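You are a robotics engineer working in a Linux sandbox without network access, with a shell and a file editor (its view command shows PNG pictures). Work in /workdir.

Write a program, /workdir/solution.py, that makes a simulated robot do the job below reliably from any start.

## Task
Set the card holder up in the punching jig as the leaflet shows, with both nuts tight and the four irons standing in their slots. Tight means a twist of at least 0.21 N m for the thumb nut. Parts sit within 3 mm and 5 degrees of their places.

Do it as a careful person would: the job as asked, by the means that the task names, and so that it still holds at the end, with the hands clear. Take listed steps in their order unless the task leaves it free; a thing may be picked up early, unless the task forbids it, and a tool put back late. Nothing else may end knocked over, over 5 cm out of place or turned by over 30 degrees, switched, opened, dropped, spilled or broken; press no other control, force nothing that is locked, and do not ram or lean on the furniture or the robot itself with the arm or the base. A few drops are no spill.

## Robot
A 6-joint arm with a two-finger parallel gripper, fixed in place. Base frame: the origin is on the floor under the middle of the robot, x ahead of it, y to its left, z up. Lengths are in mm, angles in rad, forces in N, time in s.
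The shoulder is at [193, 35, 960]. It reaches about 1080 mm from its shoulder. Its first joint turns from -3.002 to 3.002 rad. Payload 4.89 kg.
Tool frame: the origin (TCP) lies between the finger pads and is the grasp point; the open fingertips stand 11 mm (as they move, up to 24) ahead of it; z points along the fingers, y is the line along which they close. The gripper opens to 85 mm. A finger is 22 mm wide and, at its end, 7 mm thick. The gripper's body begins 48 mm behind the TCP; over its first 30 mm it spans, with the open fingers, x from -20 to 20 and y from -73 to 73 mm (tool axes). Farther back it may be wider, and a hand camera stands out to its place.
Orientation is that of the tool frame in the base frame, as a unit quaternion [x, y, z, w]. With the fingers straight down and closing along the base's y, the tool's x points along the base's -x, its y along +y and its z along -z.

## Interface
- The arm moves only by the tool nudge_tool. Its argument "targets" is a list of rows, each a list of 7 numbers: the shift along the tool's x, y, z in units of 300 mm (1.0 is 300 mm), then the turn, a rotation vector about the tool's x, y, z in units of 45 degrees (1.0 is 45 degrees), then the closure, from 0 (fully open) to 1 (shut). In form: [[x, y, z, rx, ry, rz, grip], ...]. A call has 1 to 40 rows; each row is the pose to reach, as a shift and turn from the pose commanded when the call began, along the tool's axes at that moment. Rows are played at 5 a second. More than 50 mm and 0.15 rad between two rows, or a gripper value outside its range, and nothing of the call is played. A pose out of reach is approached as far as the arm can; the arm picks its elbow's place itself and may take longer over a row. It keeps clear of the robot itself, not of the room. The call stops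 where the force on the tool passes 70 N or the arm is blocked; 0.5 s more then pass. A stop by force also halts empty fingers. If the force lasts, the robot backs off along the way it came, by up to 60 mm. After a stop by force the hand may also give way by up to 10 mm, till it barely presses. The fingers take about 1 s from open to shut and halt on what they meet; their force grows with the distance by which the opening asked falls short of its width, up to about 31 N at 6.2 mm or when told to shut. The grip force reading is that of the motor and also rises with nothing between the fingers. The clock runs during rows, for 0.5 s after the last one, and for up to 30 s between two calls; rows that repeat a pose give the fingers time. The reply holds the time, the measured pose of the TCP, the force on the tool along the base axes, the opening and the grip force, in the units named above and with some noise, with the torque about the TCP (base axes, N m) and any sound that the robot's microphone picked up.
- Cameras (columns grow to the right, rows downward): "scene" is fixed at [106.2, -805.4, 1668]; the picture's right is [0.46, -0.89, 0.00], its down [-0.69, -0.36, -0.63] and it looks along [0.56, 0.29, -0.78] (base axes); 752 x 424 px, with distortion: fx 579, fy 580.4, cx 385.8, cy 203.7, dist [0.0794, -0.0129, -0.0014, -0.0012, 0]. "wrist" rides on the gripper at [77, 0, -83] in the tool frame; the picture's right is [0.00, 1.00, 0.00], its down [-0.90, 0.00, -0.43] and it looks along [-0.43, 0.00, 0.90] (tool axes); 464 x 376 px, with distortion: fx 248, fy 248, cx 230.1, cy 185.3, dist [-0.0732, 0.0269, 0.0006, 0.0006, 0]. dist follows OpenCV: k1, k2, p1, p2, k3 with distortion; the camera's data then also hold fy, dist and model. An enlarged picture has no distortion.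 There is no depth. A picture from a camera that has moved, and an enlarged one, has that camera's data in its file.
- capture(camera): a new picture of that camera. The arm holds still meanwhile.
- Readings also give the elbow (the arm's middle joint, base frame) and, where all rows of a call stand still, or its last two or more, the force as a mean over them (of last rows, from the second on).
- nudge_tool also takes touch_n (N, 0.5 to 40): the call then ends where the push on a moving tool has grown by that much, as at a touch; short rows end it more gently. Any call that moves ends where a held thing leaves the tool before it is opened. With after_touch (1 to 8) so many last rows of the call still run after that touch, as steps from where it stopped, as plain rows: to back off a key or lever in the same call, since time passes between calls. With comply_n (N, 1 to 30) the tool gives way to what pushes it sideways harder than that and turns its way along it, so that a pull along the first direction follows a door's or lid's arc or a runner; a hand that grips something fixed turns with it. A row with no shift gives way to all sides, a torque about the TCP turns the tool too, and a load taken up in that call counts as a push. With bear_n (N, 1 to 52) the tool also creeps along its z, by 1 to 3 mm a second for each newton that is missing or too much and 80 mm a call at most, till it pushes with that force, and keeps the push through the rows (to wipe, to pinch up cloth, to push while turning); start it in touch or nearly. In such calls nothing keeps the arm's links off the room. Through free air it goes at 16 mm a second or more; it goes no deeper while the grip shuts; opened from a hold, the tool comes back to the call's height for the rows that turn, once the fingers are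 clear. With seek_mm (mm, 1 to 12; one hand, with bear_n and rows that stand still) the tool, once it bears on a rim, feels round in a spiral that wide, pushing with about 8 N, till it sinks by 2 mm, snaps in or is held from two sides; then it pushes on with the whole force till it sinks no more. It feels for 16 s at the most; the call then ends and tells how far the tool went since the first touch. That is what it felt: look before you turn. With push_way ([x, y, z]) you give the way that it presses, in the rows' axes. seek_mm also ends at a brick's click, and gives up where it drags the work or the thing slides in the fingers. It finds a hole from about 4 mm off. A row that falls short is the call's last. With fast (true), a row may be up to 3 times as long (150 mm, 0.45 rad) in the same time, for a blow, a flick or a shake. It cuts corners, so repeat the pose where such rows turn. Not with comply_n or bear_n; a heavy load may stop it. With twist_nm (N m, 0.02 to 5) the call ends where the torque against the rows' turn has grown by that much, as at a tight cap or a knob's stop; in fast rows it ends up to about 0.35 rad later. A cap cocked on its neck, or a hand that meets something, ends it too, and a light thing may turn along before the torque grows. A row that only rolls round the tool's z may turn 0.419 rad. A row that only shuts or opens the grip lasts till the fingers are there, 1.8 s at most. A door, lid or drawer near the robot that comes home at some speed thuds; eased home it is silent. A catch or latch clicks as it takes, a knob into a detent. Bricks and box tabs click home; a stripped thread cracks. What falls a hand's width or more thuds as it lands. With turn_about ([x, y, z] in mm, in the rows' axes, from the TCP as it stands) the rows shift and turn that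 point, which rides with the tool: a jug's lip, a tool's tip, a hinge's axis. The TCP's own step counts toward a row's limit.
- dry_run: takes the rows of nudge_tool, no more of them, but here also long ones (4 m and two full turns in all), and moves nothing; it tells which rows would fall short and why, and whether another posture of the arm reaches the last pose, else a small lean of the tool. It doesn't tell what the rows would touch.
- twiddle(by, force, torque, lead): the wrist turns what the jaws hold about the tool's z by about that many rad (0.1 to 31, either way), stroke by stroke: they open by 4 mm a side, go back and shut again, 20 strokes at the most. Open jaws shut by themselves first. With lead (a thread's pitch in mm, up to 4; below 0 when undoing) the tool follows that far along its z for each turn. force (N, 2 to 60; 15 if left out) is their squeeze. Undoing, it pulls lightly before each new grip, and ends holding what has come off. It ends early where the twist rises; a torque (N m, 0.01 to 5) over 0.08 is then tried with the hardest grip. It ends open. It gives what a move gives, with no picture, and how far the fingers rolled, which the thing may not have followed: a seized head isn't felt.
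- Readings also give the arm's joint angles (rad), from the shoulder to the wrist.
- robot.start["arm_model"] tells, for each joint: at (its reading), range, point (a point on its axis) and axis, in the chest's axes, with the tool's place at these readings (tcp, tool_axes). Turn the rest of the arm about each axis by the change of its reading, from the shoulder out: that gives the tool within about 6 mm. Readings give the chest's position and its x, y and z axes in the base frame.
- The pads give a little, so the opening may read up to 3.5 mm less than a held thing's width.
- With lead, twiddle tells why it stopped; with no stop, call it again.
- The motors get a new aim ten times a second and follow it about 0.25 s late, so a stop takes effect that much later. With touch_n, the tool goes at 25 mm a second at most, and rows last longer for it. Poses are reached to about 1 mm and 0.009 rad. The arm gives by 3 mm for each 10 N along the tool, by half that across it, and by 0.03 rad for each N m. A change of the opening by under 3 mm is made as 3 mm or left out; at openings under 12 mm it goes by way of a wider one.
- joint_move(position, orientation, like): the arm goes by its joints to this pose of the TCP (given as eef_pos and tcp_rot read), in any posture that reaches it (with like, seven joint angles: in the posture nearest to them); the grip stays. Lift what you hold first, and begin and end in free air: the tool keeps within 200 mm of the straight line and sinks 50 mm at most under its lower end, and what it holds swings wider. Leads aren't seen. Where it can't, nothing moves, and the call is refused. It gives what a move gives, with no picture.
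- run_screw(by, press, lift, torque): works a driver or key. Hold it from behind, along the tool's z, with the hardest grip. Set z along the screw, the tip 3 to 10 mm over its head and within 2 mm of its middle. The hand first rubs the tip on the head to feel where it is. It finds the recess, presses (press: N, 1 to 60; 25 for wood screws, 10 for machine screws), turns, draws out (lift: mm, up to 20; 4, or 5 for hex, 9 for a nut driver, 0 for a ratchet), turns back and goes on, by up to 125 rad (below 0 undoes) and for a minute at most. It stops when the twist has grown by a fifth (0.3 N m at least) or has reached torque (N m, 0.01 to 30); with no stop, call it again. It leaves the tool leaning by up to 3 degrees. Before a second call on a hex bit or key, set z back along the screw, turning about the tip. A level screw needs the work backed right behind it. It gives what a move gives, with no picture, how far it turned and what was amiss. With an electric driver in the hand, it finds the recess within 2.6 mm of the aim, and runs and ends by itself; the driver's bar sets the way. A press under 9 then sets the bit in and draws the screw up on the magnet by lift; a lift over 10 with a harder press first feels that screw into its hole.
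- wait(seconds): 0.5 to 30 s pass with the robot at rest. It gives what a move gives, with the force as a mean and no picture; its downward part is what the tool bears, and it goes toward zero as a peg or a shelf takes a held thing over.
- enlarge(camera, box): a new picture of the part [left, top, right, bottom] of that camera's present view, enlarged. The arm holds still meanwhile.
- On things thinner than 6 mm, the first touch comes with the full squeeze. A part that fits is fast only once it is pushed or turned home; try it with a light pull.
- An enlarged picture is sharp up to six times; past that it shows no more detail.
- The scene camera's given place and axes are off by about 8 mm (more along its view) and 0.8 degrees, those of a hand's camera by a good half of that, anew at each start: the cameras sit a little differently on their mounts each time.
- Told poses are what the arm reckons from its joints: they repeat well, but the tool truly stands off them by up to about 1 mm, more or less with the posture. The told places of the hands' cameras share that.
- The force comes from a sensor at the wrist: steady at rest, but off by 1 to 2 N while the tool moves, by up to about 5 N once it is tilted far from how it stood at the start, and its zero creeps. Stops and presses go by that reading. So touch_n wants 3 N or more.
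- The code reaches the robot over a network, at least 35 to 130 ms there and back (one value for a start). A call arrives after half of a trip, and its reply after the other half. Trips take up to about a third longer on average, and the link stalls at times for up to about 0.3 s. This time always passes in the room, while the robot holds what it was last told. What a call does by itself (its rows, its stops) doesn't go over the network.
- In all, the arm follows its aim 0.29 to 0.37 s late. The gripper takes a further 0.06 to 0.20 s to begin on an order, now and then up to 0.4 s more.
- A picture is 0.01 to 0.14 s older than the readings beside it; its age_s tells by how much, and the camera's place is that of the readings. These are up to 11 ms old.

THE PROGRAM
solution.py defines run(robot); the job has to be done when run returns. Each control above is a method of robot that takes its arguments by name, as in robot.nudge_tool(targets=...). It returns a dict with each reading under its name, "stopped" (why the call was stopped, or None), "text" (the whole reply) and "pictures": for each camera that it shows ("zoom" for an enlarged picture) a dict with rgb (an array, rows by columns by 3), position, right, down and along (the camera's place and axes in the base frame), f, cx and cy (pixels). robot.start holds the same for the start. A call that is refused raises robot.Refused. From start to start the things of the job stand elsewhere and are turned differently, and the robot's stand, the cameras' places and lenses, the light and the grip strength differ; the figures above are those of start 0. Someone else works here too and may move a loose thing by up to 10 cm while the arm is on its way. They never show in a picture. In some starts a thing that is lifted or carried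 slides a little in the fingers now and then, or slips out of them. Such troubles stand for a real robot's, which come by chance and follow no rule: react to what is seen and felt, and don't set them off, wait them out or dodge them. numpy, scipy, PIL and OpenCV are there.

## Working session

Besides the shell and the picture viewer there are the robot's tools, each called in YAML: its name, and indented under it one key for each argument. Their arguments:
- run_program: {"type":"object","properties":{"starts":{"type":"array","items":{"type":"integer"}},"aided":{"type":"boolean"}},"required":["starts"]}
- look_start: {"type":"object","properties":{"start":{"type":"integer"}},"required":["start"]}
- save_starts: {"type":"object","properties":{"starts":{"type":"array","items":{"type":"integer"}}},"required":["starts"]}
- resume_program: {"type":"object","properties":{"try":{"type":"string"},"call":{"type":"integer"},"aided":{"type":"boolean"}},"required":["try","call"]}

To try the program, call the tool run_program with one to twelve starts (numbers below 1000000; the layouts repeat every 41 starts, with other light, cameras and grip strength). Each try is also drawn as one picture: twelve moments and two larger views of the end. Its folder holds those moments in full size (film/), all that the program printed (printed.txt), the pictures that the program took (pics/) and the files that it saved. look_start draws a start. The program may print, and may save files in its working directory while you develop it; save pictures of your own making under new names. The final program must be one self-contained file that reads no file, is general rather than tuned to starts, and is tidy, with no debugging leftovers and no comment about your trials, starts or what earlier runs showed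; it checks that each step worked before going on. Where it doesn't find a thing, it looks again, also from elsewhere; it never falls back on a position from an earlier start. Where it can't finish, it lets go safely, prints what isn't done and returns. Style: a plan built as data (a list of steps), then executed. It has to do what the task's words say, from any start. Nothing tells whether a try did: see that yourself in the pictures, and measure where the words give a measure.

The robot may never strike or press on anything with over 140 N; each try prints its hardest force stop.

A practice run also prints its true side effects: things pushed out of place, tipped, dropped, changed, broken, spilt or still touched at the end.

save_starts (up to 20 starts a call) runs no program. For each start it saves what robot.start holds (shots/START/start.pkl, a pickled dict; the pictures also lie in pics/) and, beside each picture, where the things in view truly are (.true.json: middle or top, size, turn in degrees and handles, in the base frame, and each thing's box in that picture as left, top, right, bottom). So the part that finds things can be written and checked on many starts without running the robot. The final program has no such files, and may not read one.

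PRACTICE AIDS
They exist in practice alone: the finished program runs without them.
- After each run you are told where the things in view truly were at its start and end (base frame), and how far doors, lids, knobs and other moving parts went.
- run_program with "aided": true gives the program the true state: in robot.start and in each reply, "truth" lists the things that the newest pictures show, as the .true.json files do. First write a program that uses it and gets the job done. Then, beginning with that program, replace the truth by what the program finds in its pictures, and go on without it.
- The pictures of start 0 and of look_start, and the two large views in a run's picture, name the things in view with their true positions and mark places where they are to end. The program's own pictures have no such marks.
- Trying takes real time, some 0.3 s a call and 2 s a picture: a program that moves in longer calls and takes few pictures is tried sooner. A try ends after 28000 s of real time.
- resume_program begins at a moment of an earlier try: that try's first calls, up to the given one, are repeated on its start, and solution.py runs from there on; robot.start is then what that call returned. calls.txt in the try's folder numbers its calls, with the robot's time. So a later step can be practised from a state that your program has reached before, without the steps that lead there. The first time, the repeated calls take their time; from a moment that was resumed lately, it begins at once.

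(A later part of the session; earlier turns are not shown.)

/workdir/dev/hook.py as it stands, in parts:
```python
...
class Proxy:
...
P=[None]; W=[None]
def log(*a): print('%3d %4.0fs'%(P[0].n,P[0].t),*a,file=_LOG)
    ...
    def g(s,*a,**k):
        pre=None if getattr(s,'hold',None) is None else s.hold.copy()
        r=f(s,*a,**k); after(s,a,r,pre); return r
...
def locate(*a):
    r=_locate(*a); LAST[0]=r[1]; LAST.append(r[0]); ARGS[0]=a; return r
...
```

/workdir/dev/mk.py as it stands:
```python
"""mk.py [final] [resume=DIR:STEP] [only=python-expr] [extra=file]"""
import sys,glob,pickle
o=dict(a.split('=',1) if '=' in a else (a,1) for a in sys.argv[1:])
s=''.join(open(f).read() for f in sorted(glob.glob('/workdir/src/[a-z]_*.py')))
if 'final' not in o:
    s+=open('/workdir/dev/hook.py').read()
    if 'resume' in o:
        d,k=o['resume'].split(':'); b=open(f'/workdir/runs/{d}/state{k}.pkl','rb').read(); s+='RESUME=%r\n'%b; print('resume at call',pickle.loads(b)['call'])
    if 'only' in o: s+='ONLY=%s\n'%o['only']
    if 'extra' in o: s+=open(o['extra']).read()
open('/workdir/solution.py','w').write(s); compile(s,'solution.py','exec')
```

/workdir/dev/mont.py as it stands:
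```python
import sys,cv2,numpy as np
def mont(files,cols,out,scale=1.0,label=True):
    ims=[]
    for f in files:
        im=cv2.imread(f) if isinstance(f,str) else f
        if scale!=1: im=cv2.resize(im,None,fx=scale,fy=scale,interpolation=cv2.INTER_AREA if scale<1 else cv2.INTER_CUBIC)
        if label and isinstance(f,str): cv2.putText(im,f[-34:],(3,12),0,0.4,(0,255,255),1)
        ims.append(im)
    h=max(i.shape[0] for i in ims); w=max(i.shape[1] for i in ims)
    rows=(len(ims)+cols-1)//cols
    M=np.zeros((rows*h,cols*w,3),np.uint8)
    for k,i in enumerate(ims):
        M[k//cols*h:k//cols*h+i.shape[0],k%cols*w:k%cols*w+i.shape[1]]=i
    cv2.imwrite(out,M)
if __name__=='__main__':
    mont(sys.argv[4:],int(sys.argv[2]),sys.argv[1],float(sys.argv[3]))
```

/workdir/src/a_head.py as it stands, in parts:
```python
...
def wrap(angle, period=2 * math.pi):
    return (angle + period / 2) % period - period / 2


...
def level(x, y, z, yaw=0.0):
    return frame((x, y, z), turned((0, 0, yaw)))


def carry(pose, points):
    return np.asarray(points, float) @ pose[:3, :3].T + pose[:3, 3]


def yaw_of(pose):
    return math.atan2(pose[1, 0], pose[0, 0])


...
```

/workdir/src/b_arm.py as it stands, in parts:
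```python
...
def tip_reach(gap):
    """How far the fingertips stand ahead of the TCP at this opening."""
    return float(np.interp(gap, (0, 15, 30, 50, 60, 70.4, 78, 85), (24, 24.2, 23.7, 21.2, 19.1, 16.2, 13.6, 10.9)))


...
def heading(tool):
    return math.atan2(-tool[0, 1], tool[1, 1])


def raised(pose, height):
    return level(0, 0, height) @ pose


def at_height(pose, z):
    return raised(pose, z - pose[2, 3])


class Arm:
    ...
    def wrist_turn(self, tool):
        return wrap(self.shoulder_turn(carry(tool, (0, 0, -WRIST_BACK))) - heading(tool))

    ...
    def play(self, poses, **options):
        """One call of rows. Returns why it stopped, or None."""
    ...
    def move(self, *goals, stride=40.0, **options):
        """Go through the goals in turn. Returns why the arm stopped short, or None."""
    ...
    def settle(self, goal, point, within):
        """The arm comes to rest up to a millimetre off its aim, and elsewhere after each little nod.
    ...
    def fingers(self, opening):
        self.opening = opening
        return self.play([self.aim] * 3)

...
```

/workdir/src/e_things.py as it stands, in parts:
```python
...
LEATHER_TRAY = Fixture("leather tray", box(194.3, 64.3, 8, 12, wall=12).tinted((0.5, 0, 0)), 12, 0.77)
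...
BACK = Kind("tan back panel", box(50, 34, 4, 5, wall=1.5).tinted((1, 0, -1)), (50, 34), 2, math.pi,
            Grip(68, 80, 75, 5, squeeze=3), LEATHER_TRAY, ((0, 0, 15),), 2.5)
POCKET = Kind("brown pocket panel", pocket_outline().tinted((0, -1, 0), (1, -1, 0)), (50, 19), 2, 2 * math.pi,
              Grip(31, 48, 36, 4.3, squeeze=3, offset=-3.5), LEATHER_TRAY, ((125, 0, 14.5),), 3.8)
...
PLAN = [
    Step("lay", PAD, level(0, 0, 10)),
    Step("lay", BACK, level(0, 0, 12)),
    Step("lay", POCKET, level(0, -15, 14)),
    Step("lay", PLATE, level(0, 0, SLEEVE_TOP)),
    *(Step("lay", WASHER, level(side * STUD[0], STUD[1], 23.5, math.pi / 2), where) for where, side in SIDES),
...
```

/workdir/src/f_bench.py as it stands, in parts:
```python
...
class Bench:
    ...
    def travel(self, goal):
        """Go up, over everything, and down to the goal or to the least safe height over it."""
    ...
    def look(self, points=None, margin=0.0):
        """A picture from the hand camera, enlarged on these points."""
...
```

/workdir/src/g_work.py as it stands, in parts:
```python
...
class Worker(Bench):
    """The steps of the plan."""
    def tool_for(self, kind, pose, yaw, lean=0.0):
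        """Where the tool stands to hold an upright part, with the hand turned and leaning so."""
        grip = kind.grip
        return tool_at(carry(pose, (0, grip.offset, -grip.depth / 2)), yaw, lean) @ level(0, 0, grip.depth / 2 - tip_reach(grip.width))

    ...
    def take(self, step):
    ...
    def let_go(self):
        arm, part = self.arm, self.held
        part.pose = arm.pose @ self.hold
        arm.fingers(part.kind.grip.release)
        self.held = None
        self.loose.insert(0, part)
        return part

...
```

run_program:
  starts: [3,1,4,5]
  aided: true

```text
start 3: the program ran to its end; ended at 961 s after 422 calls; force stops 0; side effects: none; picture: runs/019_start3/film.png
truly, at the start (base frame, mm): punching jig middle [681.0, -378.0, 775.0], turned 28.0 degrees; punching pad middle [641.0, 63.0, 760.0], turned -79.0 degrees; tan back panel middle [660.0, -61.0, 764.0], turned -83.0 degrees; brown pocket panel middle [680.0, -184.0, 764.0], turned -78.0 degrees; clear guide plate middle [664.0, -575.0, 779.0], turned -95.0 degrees; fibre washer middle [593.0, -524.0, 765.0], turned -95.0 degrees; fibre washer middle [589.0, -573.0, 765.0], turned -95.0 degrees; narrow stitching iron middle [574.0, -713.0, 807.0], turned -95.0 degrees; narrow stitching iron middle [581.0, -623.0, 807.0], turned -95.0 degrees; wide stitching iron middle [570.0, -757.0, 807.0], turned -95.0 degrees; wide stitching iron middle [577.0, -668.0, 807.0], turned -95.0 degrees; thumb nut middle [659.0, -695.0, 770.0], turned -95.0 degrees; thumb nut middle [654.0, -754.0, 770.0], turned -95.0 degrees
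truly, at the end (base frame, mm): punching jig middle [681.0, -378.0, 775.0], turned 27.0 degrees; punching pad middle [681.0, -378.0, 769.0], turned 28.0 degrees; tan back panel middle [681.0, -379.0, 775.0], turned 27.0 degrees; brown pocket panel middle [688.0, -392.0, 777.0], turned 27.0 degrees; clear guide plate middle [681.0, -378.0, 798.0], turned 27.0 degrees; fibre washer middle [735.0, -365.0, 785.0], turned -68.0 degrees; narrow stitching iron middle [712.0, -341.0, 828.0], turned -63.0 degrees; narrow stitching iron middle [634.0, -381.0, 828.0], turned -63.0 degrees; wide stitching iron middle [709.0, -397.0, 830.0], turned 27.0 degrees; wide stitching iron middle [680.0, -411.0, 830.0], turned 27.0 degrees; thumb nut middle [639.0, -416.0, 803.0], turned -81.0 degrees; thumb nut middle [736.0, -365.0, 803.0], turned -83.0 degrees; iron tray middle [624.0, -641.0, 765.0], turned -95.0 degrees; tape backing scrap middle [988.0, -451.0, 750.0], its own corners [[971.0, -450.0, 750.0], [973.0, -458.0, 750.0], [1002.0, -453.0, 750.0], [1000.0, -446.0, 750.0]], 100% lying open; pencil middle [1024.0, -438.0, 754.0], turned -176.0 degrees; punching leaflet middle [824.0, -757.0, 883.0], turned -102.0 degrees

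start 1: the program ran to its end; ended at 1044 s after 481 calls; force stops 0; side effects: none; picture: runs/019_start1/film.png
truly, at the start (base frame, mm): punching jig middle [670.0, -310.0, 775.0], turned -90.0 degrees; punching pad middle [638.0, 118.0, 760.0], turned -88.0 degrees; tan back panel middle [637.0, -7.0, 764.0], turned -92.0 degrees; brown pocket panel middle [637.0, -132.0, 764.0], turned -87.0 degrees; clear guide plate middle [611.0, -510.0, 779.0], turned -89.0 degrees; fibre washer middle [536.0, -466.0, 765.0], turned -89.0 degrees; fibre washer middle [536.0, -516.0, 765.0], turned -89.0 degrees; narrow stitching iron middle [534.0, -656.0, 807.0], turned -89.0 degrees; narrow stitching iron middle [533.0, -566.0, 807.0], turned -89.0 degrees; wide stitching iron middle [534.0, -701.0, 807.0], turned -89.0 degrees; wide stitching iron middle [533.0, -611.0, 807.0], turned -89.0 degrees; thumb nut middle [617.0, -630.0, 770.0], turned -89.0 degrees; thumb nut middle [618.0, -690.0, 770.0], turned -89.0 degrees; leather tray middle [637.0, -7.0, 756.0], turned -90.0 degrees
truly, at the end (base frame, mm): punching jig middle [670.0, -310.0, 775.0], turned -90.0 degrees; punching pad middle [671.0, -310.0, 769.0], turned -90.0 degrees; tan back panel middle [671.0, -310.0, 775.0], turned -90.0 degrees; brown pocket panel middle [655.0, -310.0, 777.0], turned -90.0 degrees; clear guide plate middle [670.0, -310.0, 798.0], turned -90.0 degrees; fibre washer middle [656.0, -365.0, 785.0], turned 0.0 degrees; narrow stitching iron middle [689.0, -354.0, 828.0], turned 0.0 degrees; narrow stitching iron middle [689.0, -263.0, 828.0], turned 0.0 degrees; wide stitching iron middle [641.0, -326.0, 830.0], turned -90.0 degrees; wide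 stitching iron middle [641.0, -294.0, 830.0], turned -90.0 degrees; thumb nut middle [656.0, -255.0, 803.0], turned -44.0 degrees; thumb nut middle [656.0, -365.0, 803.0], turned 4.0 degrees; iron tray middle [581.0, -580.0, 765.0], turned -89.0 degrees; tape backing scrap middle [938.0, -401.0, 750.0], its own corners [[922.0, -399.0, 750.0], [923.0, -408.0, 750.0], [952.0, -403.0, 750.0], [950.0, -396.0, 750.0]], 100% lying open; leather tray middle [637.0, -7.0, 756.0], turned -90.0 degrees; pencil middle [974.0, -388.0, 754.0], turned -176.0 degrees
tighten the left thumb nut: the nut does not come tight

start 4: the program ran to its end; ended at 157 s after 99 calls; force stops 0; side effects: none; picture: runs/019_start4/film.png
truly, at the start (base frame, mm): punching jig middle [640.0, -359.0, 775.0], turned -8.0 degrees; punching pad middle [629.0, 50.0, 760.0], turned -85.0 degrees; tan back panel middle [635.0, -75.0, 764.0], turned -89.0 degrees; brown pocket panel middle [642.0, -200.0, 764.0], turned -84.0 degrees; clear guide plate middle [614.0, -593.0, 779.0], turned -91.0 degrees; fibre washer middle [540.0, -546.0, 765.0], turned -91.0 degrees; fibre washer middle [539.0, -596.0, 765.0], turned -91.0 degrees; narrow stitching iron middle [532.0, -736.0, 807.0], turned -91.0 degrees; narrow stitching iron middle [534.0, -646.0, 807.0], turned -91.0 degrees; wide stitching iron middle [531.0, -781.0, 807.0], turned -91.0 degrees; wide stitching iron middle [533.0, -691.0, 807.0], turned -91.0 degrees; thumb nut middle [616.0, -713.0, 770.0], turned -91.0 degrees; thumb nut middle [615.0, -773.0, 770.0], turned -91.0 degrees; leather tray middle [635.0, -75.0, 756.0], turned -87.0 degrees
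truly, at the end (base frame, mm): punching jig middle [640.0, -359.0, 775.0], turned -9.0 degrees; punching pad middle [640.0, -359.0, 769.0], turned -8.0 degrees; tan back panel middle [640.0, -359.0, 775.0], turned -8.0 degrees; brown pocket panel middle [645.0, -214.0, 764.0], turned -64.0 degrees; clear guide plate middle [614.0, -593.0, 779.0], turned -91.0 degrees; fibre washer middle [540.0, -546.0, 765.0], turned -91.0 degrees; fibre washer middle [539.0, -596.0, 765.0], turned -91.0 degrees; narrow stitching iron middle [532.0, -736.0, 807.0], turned -91.0 degrees; narrow stitching iron middle [534.0, -646.0, 807.0], turned -91.0 degrees; wide stitching iron middle [531.0, -781.0, 807.0], turned -91.0 degrees; wide stitching iron middle [533.0, -691.0, 807.0], turned -91.0 degrees; thumb nut middle [616.0, -713.0, 770.0], turned -91.0 degrees; thumb nut middle [615.0, -773.0, 770.0], turned -91.0 degrees; leather tray middle [635.0, -75.0, 756.0], turned -87.0 degrees; leather card holder middle [956.0, -232.0, 751.0], turned -69.0 degrees; clear ruler middle [950.0, -138.0, 752.0], turned 151.0 degrees
lay the brown pocket panel: the arm stopped: stopped in row 4: the held thing left the tool; the commanded pose is now the measured one
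lay the brown pocket panel: the brown pocket panel is not to be found
lay the brown pocket panel: the brown pocket panel is not to be found
Stopped: could not lay the brown pocket panel. Not done: lay the brown pocket panel; lay the clear guide plate; lay the left fibre washer; lay the rig

start 5: the program ran to its end; ended at 99 s after 64 calls; force stops 0; side effects: none; picture: runs/019_start5/film.png
truly, at the start (base frame, mm): punching jig middle [655.0, -210.0, 775.0], turned -8.0 degrees; punching pad middle [555.0, 226.0, 760.0], turned -93.0 degrees; tan back panel middle [544.0, 101.0, 764.0], turned -97.0 degrees; brown pocket panel middle [533.0, -23.0, 764.0], turned -92.0 degrees; clear guide plate middle [556.0, -400.0, 779.0], turned -86.0 degrees; fibre washer middle [478.0, -359.0, 765.0], turned -86.0 degrees; fibre washer middle [481.0, -409.0, 765.0], turned -86.0 degrees; narrow stitching iron middle [486.0, -549.0, 807.0], turned -86.0 degrees; narrow stitching iron middle [480.0, -459.0, 807.0], turned -86.0 degrees; wide stitching iron middle [488.0, -594.0, 807.0], turned -86.0 degrees; wide stitching iron middle [483.0, -504.0, 807.0], turned -86.0 degrees; thumb nut middle [568.0, -519.0, 770.0], turned -86.0 degrees; thumb nut middle [572.0, -579.0, 770.0], turned -86.0 degrees; iron tray middle [530.0, -471.0, 765.0], turned -86.0 degrees
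truly, at the end (base frame, mm): punching jig middle [655.0, -210.0, 775.0], turned -8.0 degrees; punching pad middle [553.0, 226.0, 760.0], turned -91.0 degrees; tan back panel middle [544.0, 101.0, 764.0], turned -97.0 degrees; brown pocket panel middle [533.0, -23.0, 764.0], turned -92.0 degrees; clear guide plate middle [556.0, -400.0, 779.0], turned -86.0 degrees; fibre washer middle [478.0, -359.0, 765.0], turned -86.0 degrees; fibre washer middle [481.0, -409.0, 765.0], turned -86.0 degrees; narrow stitching iron middle [486.0, -549.0, 807.0], turned -86.0 degrees; narrow stitching iron middle [480.0, -459.0, 807.0], turned -86.0 degrees; wide stitching iron middle [483.0, -504.0, 807.0], turned -86.0 degrees; thumb nut middle [568.0, -519.0, 770.0], turned -86.0 degrees; thumb nut middle [572.0, -579.0, 770.0], turned -86.0 degrees; leather tray middle [544.0, 101.0, 756.0], turned -95.0 degrees; double-sided tape roll middle [841.0, 256.0, 758.0], turned -90.0 degrees; lining cloth middle [902.0, 144.0, 756.0], its own corners [[740.0, 326.0, 750.0], [711.0, 170.0, 750.0], [972.0, -38.0, 751.0], [1068.0, 165.0, 756.0]], 100% lying open
lay the punching pad: the arm stopped: stopped in row 5: the held thing left the tool; the commanded pose is now the measured one
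lay the punching pad: the punching pad is not to be found
lay the punching pad: the punching pad is not to be found
Stopped: could not lay the punching pad. Not done: lay the punching pad; lay the tan back panel; lay the brown pocket panel; lay the clear guide plate
```

```bash
cd /workdir; tail -n 1 runs/019*/log.txt
```

```text
==> runs/019_start1/log.txt <==
481 1044s END real 1787s

==> runs/019_start3/log.txt <==
422  961s END real 1481s

==> runs/019_start4/log.txt <==
 99  157s END real 165s

==> runs/019_start5/log.txt <==
 64   99s END real 92s
```

```bash
cd /workdir && cut -c1-170 runs/019_start1/log.txt
```

```text
  8   10s fixtures [666.3 -312.7 758.1 y89.6 t0.0] [577.6 -584.5 757.1 y90.1 t0.0] [634.5 -13.0 757.4 y89.3 t0.0]
 32   49s survey [ 4.7  4.8 -7.1  1.4 -0.  -7.2] punc[670.7 -310.3 763.9 y-89.9 t0.0] iron[582.3 -584.1 761.9 y-88.9 t0.0] leat[636.3 -7.9 761.9 y-90.3 t0.0] T[-0.7  0.3 
 32   49s STEP 0 lay the punching pad (real 43s)
 36   55s  found [639.0 117.6 764.8 y-88.3 t0.0] 1.00 T[-1.   0.4  0.2] y0 t0 wrist 1.5 lean 0.00
 45   70s  held [0.2 1.1 0.2 y-0.3 t0.0] 0.87 wide[-0.5 0.2 2.9 y0.4 t2.5]0.68 gap 64.1 T[-1.1  0.9 -0. ] y0 t0
 51   78s   settle 4 [0.01 0.15]
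 52   85s  insert short 0.3 [ 0.3 -0.4] [-0.5  0.6  0.7]
 56   88s  placed [0.3 0.6 0.3 y-0.0 t0.0] 0.90
 56   88s STEP 1 lay the tan back panel (real 89s)
 59   92s  found [638.1 -7.7 765.3 y-92.4 t0.0] 0.97 T[-1.1  0.7 -0.3] y0 t0 wrist 1.4 lean 0.00
 70  108s  held [0.2 1.5 -0.0 y0.0 t0.1] 0.80 wide[0.2 1.5 -0.1 y0.0 t0.1]0.84 gap 67.9 T[-0.6  0.2 -1. ] y-0 t0
 79  121s   settle 7 [-0.32 -0.05]
 80  127s  insert short 0.7 [-0.1 -0.3] [-0.2  0.4  1.3]
 84  130s  placed [0.2 0.6 0.3 y0.0 t0.0] 0.84
 84  130s STEP 2 lay the brown pocket panel (real 150s)
 87  133s  found [637.2 -132.5 764.6 y-87.3 t0.0] 1.00 T[-0.2  0.5  0.4] y0 t0 wrist 1.1 lean 0.00
101  153s  held [-0.2 1.2 0.1 y0.7 t0.5] 0.74 wide[-0.2 1.3 0.1 y0.7 t0.5]0.74 gap 31.3 T[-0.9  0.6  0. ] y0 t0
103  156s   settle 0 [-0.11 -0.14]
104  161s  insert short 1.9 [ 0.1 -0.1] [-0.7  0.3  1.3]
108  164s  placed [-0.4 0.1 0.3 y-0.2 t0.0] 0.56
108  164s STEP 3 lay the clear guide plate (real 192s)
111  169s  found [612.2 -509.9 785.5 y-89.3 t0.0] 0.68 T[-1.2 -0.1 -2.4] y0 t0 wrist -0.9 lean 0.00
120  182s  jig moved 0.3 share 0.32
121  182s  held [0.2 -0.4 -0.1 y-0.1 t0.3] 0.69 wide[0.2 -0.4 -0.2 y-0.1 t0.4]0.69 gap 19.7 T[-0.6  0.3 -1.9] y-0 t0
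124  186s   settle 1 [ 0.03 -0.23]
125  191s  insert short -0.1 [-0.1  0.2] [-0.6  0.6  1.1]
129  194s  placed [-0.4 0.1 0.1 y0.0 t0.0] 0.83
129  194s STEP 4 lay the left fibre washer (real 230s)
133  200s  found [536.7 -466.4 766.6 y-88.9 t0.0] 1.00 T[-0.7  0.4  0.4] y-0 t0 wrist 0.1 lean 0.00
143  214s  held [0.6 0.7 -0.1 y0.0 t0.1] 0.93 wide[1.0 0.7 -0.7 y-0.0 t1.3]1.00 gap 18.0 T[-1.8  0.2  0.8] y-31 t0
147  221s   settle 2 [0.1  0.06]
148  224s  insert short 1.5 [0.3 0.2] [0.1 0.6 0.6]
152  228s  placed [0.2 0.4 -0.5 y0.0 t0.0] 0.77
152  228s STEP 5 lay the right fibre washer (real 285s)
157  235s  found [537.4 -517.1 766.5 y-88.9 t0.0] 1.00 T[-1.4  1.1  0.5] y-0 t0 wrist 0.6 lean 0.12
168  252s  held [0.6 -0.1 -0.1 y0.0 t0.2] 0.79 wide[1.3 -0.1 -1.0 y-0.0 t1.5]1.00 gap 18.0 T[-1.7 -0.6  0.2] y-1 t0
170  255s   settle 0 [-0.04  0.02]
171  259s  insert short 1.8 [0.2 0. ] [0.4 0.6 1.1]
175  262s  placed [0.2 0.2 -0.6 y-0.0 t0.0] 0.73
175  262s STEP 6 screw on the left thumb nut (real 340s)
178  267s  found [618.4 -630.1 786.0 y-88.9 t0.0] 0.79 T[-1.4  0.1 -0. ] y-0 t0 wrist 0.3 lean 0.00
189  284s  held [0.3 0.7 -0.0 y0.0 t2.2] 0.77 wide[0.4 0.8 -0.2 y0.0 t2.3]0.84 gap 27.3 T[-0.8 -0.4 -0. ] y-15 t2
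193  290s   settle 2 [ 0.04 -0.21]
194  292s  insert short -2.9 [0.1 0.6] [-0.8  2.7 -0.2]
204  304s  nut rise 7.8 (thought 7.5) wrist -0.6
212  370s  nut rise 4.7 (thought 4.7) wrist -0.6
221  437s  nut rise 1.3 (thought 1.5) wrist -0.6
222  474s    STOP twiddle the twist at the wrist rose to the torque asked for
224  476s  jig moved 0.7 share 0.65
225  476s  placed [-0.5 0.3 0.6 y-0.0 t0.0] 0.93
225  476s STEP 7 screw on the right thumb nut (real 759s)
229  482s  found [619.1 -690.4 785.8 y-88.9 t0.0] 0.75 T[-1.1  0.4  0.2] y-0 t0 wrist 0.8 lean 0.00
240  500s  held [0.4 0.6 -0.2 y0.0 t2.0] 0.78 wide[0.9 0.6 -0.9 y0.0 t1.8]0.78 gap 26.7 T[-0.9  0.3 -0. ] y15 t1
243  504s   settle 1 [-0.11 -0.2 ]
244  506s  insert short -3.0 [-0.1  0.2] [ 0.2  1.2 -0.4]
252  516s  nut rise 8.0 (thought 7.5) wrist -0.7
260  581s  nut rise 4.4 (thought 4.8) wrist -0.7
271  651s  nut rise 1.7 (thought 1.3) wrist -0.7
272  679s    STOP twiddle the twist at the wrist rose to the torque asked for
274  680s  jig moved 0.7 share 0.63
275  680s  placed [0.5 0.1 0.1 y0.0 t0.0] 0.88
275  680s STEP 8 tighten the left thumb nut (real 1154s)
278  686s  jig moved 0.8 share 0.68
282  691s  nut rise -0.2 (thought 0.0) wrist -0.6
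294  714s  nut rise -0.2 (thought 0.0) wrist -0.6
305  736s  nut rise -0.1 (thought 0.0) wrist -0.6
314  755s  nut rise 0.1 (thought 0.0) wrist -0.6
317  766s PRINT tighten the left thumb nut: the nut does not come tight
327  779s  nut rise 0.0 (thought 0.0) wrist -0.6
336  798s  nut rise 0.0 (thought 0.0) wrist -0.6
348  822s  nut rise -0.1 (thought 0.0) wrist -0.6
357  840s  nut rise -0.1 (thought 0.0) wrist -0.6
359  843s    STOP nudge_tool stopped in row 3: the torque grew by the amount asked; the commanded pose is now the measured one
361  846s STEP 9 tighten the right thumb nut (real 1528s)
368  854s  nut rise 0.2 (thought 0.0) wrist -0.7
370  860s    STOP nudge_tool stopped in row 12: the torque grew by the amount asked; the commanded pose is now the measured one
372  863s STEP 10 stand the left narrow stitching iron (real 1562s)
376  869s  found [532.7 -566.2 860.1 y-90.1 t0.0] 0.88 T[ 0.3  0.2 -0.1] y1 t1 wrist 0.5 lean 0.00
386  885s  held [0.0 -0.0 0.0 y0.0 t0.2] 1.00 wide[-2.3 0.1 3.0 y-0.0 t0.9]1.00 gap 8.1 T[-1.3  0.  -0.5] y0 t0
397  902s   settle 9 [-0.31  0.14]
398  908s  insert short 0.2 [0.1 0. ] [-0.8  0.9  0.4]
402  911s  placed [0.0 3.9 0.5 y0.6 t0.0] 1.00
402  911s STEP 11 stand the right narrow stitching iron (real 1620s)
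405  916s  found [533.3 -656.0 860.0 y-89.5 t0.0] 0.75 T[-0.3 -0.   0. ] y1 t1 wrist 0.5 lean 0.00
415  934s  held [0.2 0.8 0.0 y-0.0 t0.2] 1.00 wide[-1.8 0.9 2.6 y-0.0 t0.9]1.00 gap 8.1 T[-1.3 -0.6 -0.3] y-0 t0
421  944s   settle 4 [0.13 0.11]
422  950s  insert short 0.2 [-0.1  0. ] [-0.7  1.1  0.8]
426  953s  placed [-0.2 4.7 0.2 y0.2 t0.0] 1.00
426  953s STEP 12 stand the left wide stitching iron (real 1670s)
429  958s  found [532.8 -611.0 859.9 y-89.1 t0.0] 1.00 T[0.2 0.  0.1] y0 t1 wrist 0.5 lean 0.00
439  974s  held [0.5 1.4 -0.0 y-0.0 t0.3] 0.61 wide[1.4 1.4 -1.2 y0.0 t0.3]0.61 gap 8.1 T[-0.9  0.3 -0. ] y-0 t0
441  978s   settle 0 [-0.05 -0.21]
442  984s  insert short -0.7 [-0.  -0.1] [-1.3  1.5  4.5]
446  987s  placed [-0.5 -0.6 0.1 y-0.1 t0.0] 0.50
446  987s STEP 13 stand the right wide stitching iron (real 1716s)
450  993s  found [533.8 -701.0 859.9 y-89.3 t0.0] 0.56 T[0.2 0.  0.1] y0 t1 wrist 0.4 lean 0.00
459 1010s  held [0.4 1.4 -0.0 y-0.0 t0.3] 0.92 wide[0.6 1.4 -0.2 y0.0 t0.3]0.92 gap 8.1 T[-1.1  0.5  0.3] y-0 t0
463 1015s  held [-0.1 0.1 -0.0 y0.0 t0.0] 0.81 wide[1.0 0.1 -1.5 y0.0 t0.4]0.81 gap 8.1 T[-0.3  0.2 -0.4] y-0 t0
475 1033s   settle 10 [-0.21  0.12]
476 1038s  insert short -0.5 [ 0.5 -0. ] [-1.5  1.4  3.8]
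480 1042s  placed [-0.4 -1.0 -0.2 y-0.1 t0.0] 0.81
481 1044s END real 1787s
```

```bash
cd /workdir && for s in 4 5; do cut -c1-170 runs/019_start$s/log.txt; done; grep -E "STOP|PRINT|insert|rise|placed" runs/019_start3/log.txt | cut -c1-120
```

```text
 12   18s fixtures [647.8 -364.5 764.7 y171.5 t0.0] [587.5 -670.4 765.7 y88.6 t0.0] [643.5 -78.8 766.3 y92.9 t0.0]
 36   57s survey [-3.6 -6.9 -4.3  5.8  5.7  4.7] punc[640.1 -358.8 764.0 y-8.6 t0.0] iron[580.8 -661.5 762.0 y-91.5 t0.0] leat[636.7 -74.6 762.0 y-88.5 t0.0] T[-0.1 -0.2 
 36   57s STEP 0 lay the punching pad (real 51s)
 39   62s  found [628.9 49.7 765.0 y-85.2 t0.0] 0.93 T[ 0.1  0.3 -0. ] y0 t0 wrist 1.3 lean 0.00
 47   76s  held [0.2 0.0 0.1 y0.1 t0.1] 0.89 wide[0.2 0.0 0.2 y0.1 t0.1]0.89 gap 64.0 T[-1.2 -0.1 -0.6] y0 t0
 50   81s   settle 1 [-0.18  0.14]
 51   87s  insert short 0.2 [ 0.4 -0.3] [-0.9 -0.2  0.1]
 55   90s  placed [0.2 -0.3 0.2 y0.2 t0.0] 0.93
 55   90s STEP 1 lay the tan back panel (real 88s)
 58   95s  found [635.0 -75.4 765.2 y-89.2 t0.0] 0.97 T[-0.   0.4 -0.2] y0 t0 wrist 1.2 lean 0.00
 69  112s  held [-1.1 -0.1 0.3 y-0.1 t0.8] 0.95 wide[-1.2 -0.2 0.4 y-0.1 t0.8]0.85 gap 68.1 T[-0.6 -0.5 -1.1] y0 t1
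 73  117s   settle 2 [-0.1   0.23]
 74  123s  insert short 0.7 [-0.3  0.4] [-0.1  0.3  0.1]
 78  126s  placed [-0.1 0.3 0.5 y0.1 t0.0] 0.97
 78  126s STEP 2 lay the brown pocket panel (real 135s)
 81  130s  found [641.8 -199.8 764.5 y-84.2 t0.0] 1.00 T[ 0.2 -0.2  0.5] y0 t0 wrist 0.9 lean 0.00
 87  140s    STOP nudge_tool stopped in row 4: the held thing left the tool; the commanded pose is now the measured one
 87  140s PRINT lay the brown pocket panel: the arm stopped: stopped in row 4: the held thing left the tool; the commanded pose is now the measured one
 92  146s PRINT lay the brown pocket panel: the brown pocket panel is not to be found
 96  151s PRINT lay the brown pocket panel: the brown pocket panel is not to be found
 98  155s PRINT Stopped: could not lay the brown pocket panel. Not done: lay the brown pocket panel; lay the clear guide plate; lay the left fibre washer; lay the rig
 99  157s END real 165s
 20   28s fixtures [659.4 -206.7 763.6 y172.1 t0.0] [546.2 106.8 760.9 y85.2 t0.0] [534.4 -470.2 764.6 y93.6 t0.0]
 44   67s survey [-4.2 -1.5 -2.2  2.8 -2.8  1.8] punc[654.8 -209.7 763.9 y-8.0 t0.0] leat[542.7 101.5 761.9 y-95.0 t0.0] iron[528.1 -469.9 761.9 y-86.5 t0.0] T[ 0.2 -0.3 
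 44   67s STEP 0 lay the punching pad (real 62s)
 47   73s  found [554.9 226.8 764.8 y-93.1 t0.0] 1.00 T[ 0.1 -0.8  0.2] y0 t0 wrist -1.3 lean 0.00
 52   82s    STOP nudge_tool stopped in row 5: the held thing left the tool; the commanded pose is now the measured one
 52   82s PRINT lay the punching pad: the arm stopped: stopped in row 5: the held thing left the tool; the commanded pose is now the measured one
 57   88s PRINT lay the punching pad: the punching pad is not to be found
 61   93s PRINT lay the punching pad: the punching pad is not to be found
 63   96s PRINT Stopped: could not lay the punching pad. Not done: lay the punching pad; lay the tan back panel; lay the brown pocket panel; lay the clear guide plate
 64   99s END real 92s
 52   89s  insert short 0.4 [-0.2 -0.1] [ 0.4 -0.5  0.4]
 56   92s  placed [-0.2 0.0 0.3 y0.1 t0.0] 0.93
 75  125s  insert short 0.7 [ 0.3 -0.2] [-0.3  0.3  1. ]
 79  128s  placed [0.2 -0.4 0.5 y0.1 t0.0] 0.90
 96  157s  insert short 5.8 [ 0.6 -0.3] [ 0.1 -0.1 -0.2]
109  176s  insert short 3.2 [ 0.3 -0. ] [0.2 0.3 1.4]
113  179s  placed [-0.1 -0.7 -0.8 y0.5 t0.0] 0.63
138  222s  insert short 6.4 [0.1 0.2] [ 0.2  0.3 -1.2]
150  239s  insert short -0.0 [ 0.3 -0.6] [-1.2  0.3  3.9]
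154  243s  placed [0.1 -0.2 -0.2 y-0.1 t0.0] 0.68
175  275s  insert short 0.6 [ 0.5 -0.6] [ 0.6 -0.7  1.3]
179  278s  placed [-0.6 -0.1 -0.7 y-0.0 t0.0] 0.77
200  310s  insert short 1.0 [ 0.  -0.5] [ 0.  -0.4  0.3]
204  313s  placed [-0.8 -0.0 -0.7 y0.0 t0.0] 0.77
222  341s  insert short -3.2 [0.4 0. ] [-0.4 -0.3 -1.1]
230  350s  nut rise 8.0 (thought 7.5) wrist 0.3
241  428s  nut rise 4.7 (thought 4.9) wrist 0.3
248  499s  nut rise 1.5 (thought 1.5) wrist 0.3
249  538s    STOP twiddle the twist at the wrist rose to the torque asked for
252  539s  placed [0.8 0.2 0.6 y0.0 t0.0] 0.91
270  568s  insert short 0.3 [-0.5  0.3] [-0.3 -0.3 -0.5]
279  579s  nut rise 8.0 (thought 7.5) wrist 0.4
291  656s  nut rise 4.7 (thought 4.9) wrist 0.4
301  732s  nut rise 1.6 (thought 1.6) wrist 0.4
302  770s    STOP twiddle the twist at the wrist rose to the torque asked for
305  772s  placed [0.6 0.2 0.4 y-0.0 t0.0] 0.90
313  782s  nut rise 0.1 (thought 0.0) wrist 0.3
315  785s    STOP nudge_tool stopped in row 4: the torque grew by the amount asked; the commanded pose is now the measur
323  795s  nut rise 0.2 (thought 0.0) wrist 0.4
325  798s    STOP nudge_tool stopped in row 6: the torque grew by the amount asked; the commanded pose is now the measur
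346  835s  insert short 0.2 [-0.1  0.4] [-1.1  0.3  3.9]
350  839s  placed [1.0 -6.0 0.3 y0.3 t0.0] 1.00
368  874s  insert short -0.4 [ 0.3 -0.3] [-1.2  0.1  4.2]
372  878s  placed [0.2 0.8 0.4 y-0.2 t0.0] 0.87
390  912s  insert short 1.9 [0.2 0. ] [-0.4 -0.4 -0.3]
394  915s  placed [-0.6 -0.2 0.0 y-0.1 t0.0] 0.87
417  956s  insert short 4.4 [-0.3 -0.4] [-1.5 -1.   0.3]
421  959s  placed [-1.0 -2.0 -0.2 y-0.1 t0.0] 0.75
```

```bash
cd /workdir && cat > dev/p1.py <<'E'

def run(robot):
    P[0]=Proxy(robot); w=Worker(P[0]); arm=w.arm
    for step in (PLAN[1],PLAN[2]):
        kind=step.kind; g=kind.grip
        w.take(step)
        tray=w.places[LEATHER_TRAY]
        spot=tray@level(110 if kind is BACK else -10,125,-12+2)
        goal=spot@np.linalg.inv(w.hold)
        if abs(arm.wrist_turn(goal))>2.5: spot=spot@level(0,0,0,math.pi); goal=spot@np.linalg.inv(w.hold)
        w.travel(raised(goal,40)); arm.move(raised(goal,8),stride=8); arm.move(raised(goal,-2),stride=1.5,touch_n=3)
        part=w.let_go(); part.pose=at_height(part.pose,w.table+2)
        w.move(raised(arm.aim,40),stride=15)
        for extra,press,sq in ((8,0,3),(6,2,3),(6,4,3),(6,2,85),(12,2,3)):
            view=w.look(carry(part.pose,kind.outline.points),8)
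            part.pose,sh=locate([view],kind.outline,part.pose,(3,3,.4,0,0,.04),14,.2)
            tool=w.tool_for(kind,part.pose,heading(arm.aim)+wrap(yaw_of(part.pose)-heading(arm.aim),math.pi))
            arm.opening=g.width+extra+(4 if kind is POCKET else 0)
            over=at_height(tool,arm.aim[2,3]); w.move(over,stride=10); arm.settle(over,(0,0,20),.6)
            w.move(raised(tool,8),stride=5)
            why=arm.move(raised(tool,-8),stride=1.5,touch_n=3)
            z0=arm.pose[2,3]-tip_reach(arm.gap)-w.table; f0=arm.force.copy(); g0=arm.gap
            if press: arm.play([raised(arm.aim,-press)]*2)
            f1=arm.force.copy(); arm.lost_at=None
            arm.fingers(max(0,g.width-sq)); f2=arm.force.copy(); g1=arm.gap; ff=arm.reply['finger_force']
            why=arm.move(raised(arm.aim,30),stride=8)
            view=w.look(carry(part.pose,kind.outline.points),8)
            t=[t for t in P[0].last if t['name']==kind.name]
            log(kind.name[:5],(extra,press,sq),'gap0 %.1f tip %.1f'%(g0,z0),f0[2],f1[2],f2[2],'gap',g1,ff,'->',arm.gap,arm.reply['finger_force'],t and (t[0]['centre'],t[0].get('tilt')))
            arm.move(raised(arm.aim,-27),stride=3,touch_n=4); arm.fingers(g.width+12); w.move(raised(arm.aim,40),stride=15)
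E
python3 dev/mk.py resume=019_start1:1 extra=dev/p1.py
```

```text
resume at call 56
```

resume_program:
  try: "019_start1"
  call: 56
  aided: true

```text
start 1: the program ran to its end; ended at 296 s after 137 calls; force stops 0; side effects: none; picture: runs/020_start1/film.png
truly, at the start (base frame, mm): punching jig middle [670.0, -310.0, 775.0], turned -90.0 degrees; punching pad middle [638.0, 118.0, 760.0], turned -88.0 degrees; tan back panel middle [637.0, -7.0, 764.0], turned -92.0 degrees; brown pocket panel middle [637.0, -132.0, 764.0], turned -87.0 degrees; clear guide plate middle [611.0, -510.0, 779.0], turned -89.0 degrees; fibre washer middle [536.0, -466.0, 765.0], turned -89.0 degrees; fibre washer middle [536.0, -516.0, 765.0], turned -89.0 degrees; narrow stitching iron middle [534.0, -656.0, 807.0], turned -89.0 degrees; narrow stitching iron middle [533.0, -566.0, 807.0], turned -89.0 degrees; wide stitching iron middle [534.0, -701.0, 807.0], turned -89.0 degrees; wide stitching iron middle [533.0, -611.0, 807.0], turned -89.0 degrees; thumb nut middle [617.0, -630.0, 770.0], turned -89.0 degrees; thumb nut middle [618.0, -690.0, 770.0], turned -89.0 degrees; leather tray middle [637.0, -7.0, 756.0], turned -90.0 degrees
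truly, at the end (base frame, mm): punching jig middle [670.0, -310.0, 775.0], turned -90.0 degrees; punching pad middle [671.0, -310.0, 769.0], turned -90.0 degrees; tan back panel middle [794.0, -120.0, 751.0], turned -90.0 degrees; brown pocket panel middle [767.0, 2.0, 751.0], turned -90.0 degrees; clear guide plate middle [611.0, -510.0, 779.0], turned -89.0 degrees; fibre washer middle [536.0, -466.0, 765.0], turned -89.0 degrees; fibre washer middle [536.0, -516.0, 765.0], turned -89.0 degrees; narrow stitching iron middle [534.0, -656.0, 807.0], turned -89.0 degrees; narrow stitching iron middle [533.0, -566.0, 807.0], turned -89.0 degrees; wide stitching iron middle [534.0, -701.0, 807.0], turned -89.0 degrees; wide stitching iron middle [533.0, -611.0, 807.0], turned -89.0 degrees; thumb nut middle [617.0, -630.0, 770.0], turned -89.0 degrees; thumb nut middle [618.0, -690.0, 770.0], turned -89.0 degrees; leather tray middle [637.0, -7.0, 756.0], turned -90.0 degrees; lining cloth middle [952.0, 44.0, 756.0], its own corners [[790.0, 226.0, 750.0], [761.0, 70.0, 750.0], [1022.0, -138.0, 751.0], [1117.0, 65.0, 756.0]], 100% lying open; double-sided tape roll middle [891.0, 156.0, 758.0], turned -90.0 degrees
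```

```bash
cd /workdir && cut -c1-190 $(ls -d runs/020*)/log.txt | grep -v TRUTH
```

```text
 59   92s  found [638.2 -7.5 765.3 y-92.4 t0.0] 0.97 T[-1.2  0.5 -0.3] y0 t0 wrist 1.4 lean 0.00
 75  119s    STOP nudge_tool stopped in row 3: the held thing left the tool; the commanded pose is now the measured one
 77  121s tan b (8, 0, 3) gap0 75.1 tip 0.2 1.2 1.2 2.1 gap 65.2 0.3 -> 65.2 0.0 ([766.0, -118.0, 751.0], 0)
 86  136s    STOP nudge_tool stopped in row 3: the held thing left the tool; the commanded pose is now the measured one
 88  138s tan b (6, 2, 3) gap0 73.9 tip 0.3 0.9 4.7 1.9 gap 65.5 0.4 -> 65.2 0.1 ([772.0, -119.0, 751.0], 0)
 98  155s    STOP nudge_tool stopped in row 3: the held thing left the tool; the commanded pose is now the measured one
 99  156s    STOP nudge_tool stopped in row 3: the held thing left the tool; the commanded pose is now the measured one
100  156s tan b (6, 4, 3) gap0 74.5 tip 0.2 1.1 7.2 5.3 gap 66.4 3.1 -> 65.5 0.1 ([776.0, -119.0, 751.0], 0)
110  171s    STOP nudge_tool stopped in row 4: the held thing left the tool; the commanded pose is now the measured one
111  171s tan b (6, 2, 85) gap0 74.8 tip 0.0 1.3 4.7 21.6 gap 42.0 19.3 -> 0.0 18.8 ([787.0, -119.0, 751.0], 0)
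120  187s    STOP nudge_tool stopped in row 3: the held thing left the tool; the commanded pose is now the measured one
122  189s tan b (12, 2, 3) gap0 80.3 tip 0.2 1.4 4.6 4.1 gap 66.4 1.6 -> 65.5 0.1 ([794.0, -120.0, 751.0], 0)
128  198s  found [637.4 -132.3 764.5 y-87.3 t0.0] 1.00 T[-0.4  0.3  0.5] y0 t0 wrist 1.1 lean 0.00
146  226s brown (8, 0, 3) gap0 43.2 tip 0.3 0.4 0.4 5.3 gap 28.4 0.3 -> 28.4 0.0 ([763.0, 2.0, 751.0], 0)
157  243s brown (6, 2, 3) gap0 40.3 tip 0.1 1.0 4.7 9.1 gap 28.4 0.3 -> 28.1 0.1 ([764.0, 2.0, 751.0], 0)
167  259s    STOP nudge_tool stopped in row 4: the held thing left the tool; the commanded pose is now the measured one
168  259s brown (6, 4, 3) gap0 40.0 tip 0.1 0.8 9.3 13.7 gap 25.5 3.4 -> 27.5 0.1 ([764.0, 2.0, 751.0], 0)
178  275s    STOP nudge_tool stopped in row 4: the held thing left the tool; the commanded pose is now the measured one
179  275s brown (6, 2, 85) gap0 42.9 tip 0.2 0.5 5.7 11.0 gap 0.0 16.4 -> 0.0 19.6 ([767.0, 2.0, 751.0], 0)
189  291s    STOP nudge_tool stopped in row 3: the held thing left the tool; the commanded pose is now the measured one
190  291s brown (12, 2, 3) gap0 46.7 tip -0.0 0.8 4.6 12.5 gap 25.5 0.4 -> 28.1 0.0 ([767.0, 2.0, 751.0], 0)
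```

```bash
cd /workdir && cat > dev/p2.py <<'E'

def run(robot):
    P[0]=Proxy(robot); w=Worker(P[0]); arm=w.arm
    kind=BACK; g=kind.grip
    part=next(p for p in w.loose if p.kind is kind); part.pose=level(766,-118,w.table+2,-math.pi/2)
    arm.fingers(76)
    for i,(op,bear,ask) in enumerate(((74,12,66.5),(74,25,66.5),(74,40,65),(74,25,62))):
        view=w.look(carry(part.pose,kind.outline.points),8)
        part.pose,sh=locate([view],kind.outline,part.pose,(3,3,.4,0,0,.04),14,.2)
        tool=w.tool_for(kind,part.pose,heading(arm.aim)+wrap(yaw_of(part.pose)-heading(arm.aim),math.pi))
        arm.opening=op
        over=at_height(tool,arm.aim[2,3]); w.move(over,stride=10); arm.settle(over,(0,0,20),.6)
        w.move(raised(tool,8),stride=5)
        why=arm.move(raised(tool,-8),stride=1.5,touch_n=3)
        arm.play([arm.aim]*10,bear_n=bear)
        z0=arm.pose[2,3]-tip_reach(arm.gap)-w.table; f0=arm.force.copy(); g0=arm.gap; m0=arm.reply['moment']
        arm.opening=ask; arm.play([arm.aim]*8,bear_n=bear)
        f2=arm.force.copy(); g1=arm.gap; ff=arm.reply['finger_force']; m1=arm.reply['moment']
        for s in (-1,1):
            v=w.look(carry(arm.pose,[(11,s*36,17)]),9); cv2.imwrite('z%d_%d.png'%(i,s+1),v.rgb[...,::-1])
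        why=arm.move(raised(arm.aim,30),stride=5)
        view=w.look(carry(part.pose,kind.outline.points),8)
        t=[t for t in P[0].last if t['name']==kind.name]
        log((op,bear,ask),'gap0 %.1f tip %.1f'%(g0,z0),f0,m0,f2,m1,'gap',g1,ff,'->',arm.gap,arm.reply['finger_force'],t and (t[0]['centre'],t[0].get('tilt')))
        arm.move(raised(arm.aim,-27),stride=3,touch_n=4); arm.fingers(g.width+12); w.move(raised(arm.aim,40),stride=15)
E
python3 dev/mk.py resume=019_start1:1 extra=dev/p2.py
```

```text
resume at call 56
```

resume_program:
  try: "020_start1"
  call: 80
  aided: true

```text
start 1: the program ran to its end; ended at 204 s after 56 calls; force stops 0; side effects: none; picture: runs/021_start1/film.png
truly, at the start (base frame, mm): punching jig middle [670.0, -310.0, 775.0], turned -90.0 degrees; punching pad middle [638.0, 118.0, 760.0], turned -88.0 degrees; tan back panel middle [637.0, -7.0, 764.0], turned -92.0 degrees; brown pocket panel middle [637.0, -132.0, 764.0], turned -87.0 degrees; clear guide plate middle [611.0, -510.0, 779.0], turned -89.0 degrees; fibre washer middle [536.0, -466.0, 765.0], turned -89.0 degrees; fibre washer middle [536.0, -516.0, 765.0], turned -89.0 degrees; narrow stitching iron middle [534.0, -656.0, 807.0], turned -89.0 degrees; narrow stitching iron middle [533.0, -566.0, 807.0], turned -89.0 degrees; wide stitching iron middle [534.0, -701.0, 807.0], turned -89.0 degrees; wide stitching iron middle [533.0, -611.0, 807.0], turned -89.0 degrees; thumb nut middle [617.0, -630.0, 770.0], turned -89.0 degrees; thumb nut middle [618.0, -690.0, 770.0], turned -89.0 degrees; leather tray middle [637.0, -7.0, 756.0], turned -90.0 degrees
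truly, at the end (base frame, mm): punching jig middle [670.0, -310.0, 775.0], turned -90.0 degrees; punching pad middle [671.0, -310.0, 769.0], turned -90.0 degrees; tan back panel middle [788.0, -119.0, 751.0], turned -90.0 degrees; brown pocket panel middle [637.0, -132.0, 764.0], turned -87.0 degrees; clear guide plate middle [611.0, -510.0, 779.0], turned -89.0 degrees; fibre washer middle [536.0, -466.0, 765.0], turned -89.0 degrees; fibre washer middle [536.0, -516.0, 765.0], turned -89.0 degrees; narrow stitching iron middle [534.0, -656.0, 807.0], turned -89.0 degrees; narrow stitching iron middle [533.0, -566.0, 807.0], turned -89.0 degrees; wide stitching iron middle [534.0, -701.0, 807.0], turned -89.0 degrees; wide stitching iron middle [533.0, -611.0, 807.0], turned -89.0 degrees; thumb nut middle [617.0, -630.0, 770.0], turned -89.0 degrees; thumb nut middle [618.0, -690.0, 770.0], turned -89.0 degrees; clear ruler middle [950.0, -88.0, 752.0], turned 151.0 degrees; leather tray middle [637.0, -7.0, 756.0], turned -90.0 degrees; leather card holder middle [956.0, -182.0, 751.0], turned -69.0 degrees
[ WARN:0@42.766] global loadsave.cpp:1063 imwrite_ Unsupported depth image for selected encoder is fallbacked to CV_8U.
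```

```bash
cd /workdir && d=$(ls -d runs/021*); cut -c1-230 $d/log.txt | grep -v TRUTH; python3 dev/mont.py tmp/m.png 4 0.8 $d/z*.png
```

```text
 63  138s    STOP nudge_tool stopped in row 6: the held thing left the tool; the commanded pose is now the measured one
 67  141s (74, 12, 66.5) gap0 73.1 tip 0.0 [-1.8 -0.5 12.8] [0.0, 0.07, -0.01] [-1.5  1.2  4.6] [-0.07, -0.09, -0.02] gap 67.3 0.9 -> 66.4 0.1 ([773.0, -118.0, 751.0], 0)
 80  161s    STOP nudge_tool stopped in row 5: the held thing left the tool; the commanded pose is now the measured one
 81  161s (74, 25, 66.5) gap0 73.7 tip -0.2 [-3.2  3.2 27.8] [-0.03, 0.27, -0.02] [-3.4  3.3 27.9] [0.0, 0.23, -0.02] gap 67.9 13.3 -> 67.3 0.0 ([778.0, -118.0, 751.0], 0)
 93  178s    STOP nudge_tool stopped in row 7: the held thing left the tool; the commanded pose is now the measured one
 94  178s (74, 40, 65) gap0 81.2 tip -0.3 [-3.3  4.7 39.4] [0.07, 0.65, -0.01] [-3.3  5.  39.6] [0.06, 0.63, -0.03] gap 81.2 21.1 -> 65.2 0.8 ([782.0, -118.0, 751.0], 0)
108  199s    STOP nudge_tool stopped in row 5: the held thing left the tool; the commanded pose is now the measured one
109  199s (74, 25, 62) gap0 76.3 tip -0.3 [-3.5  2.8 28.7] [-0.04, 0.31, -0.02] [-6.5  2.7 25. ] [0.0, 0.21, -0.02] gap 66.1 16.4 -> 62.1 0.1 ([788.0, -119.0, 751.0], 0)
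```

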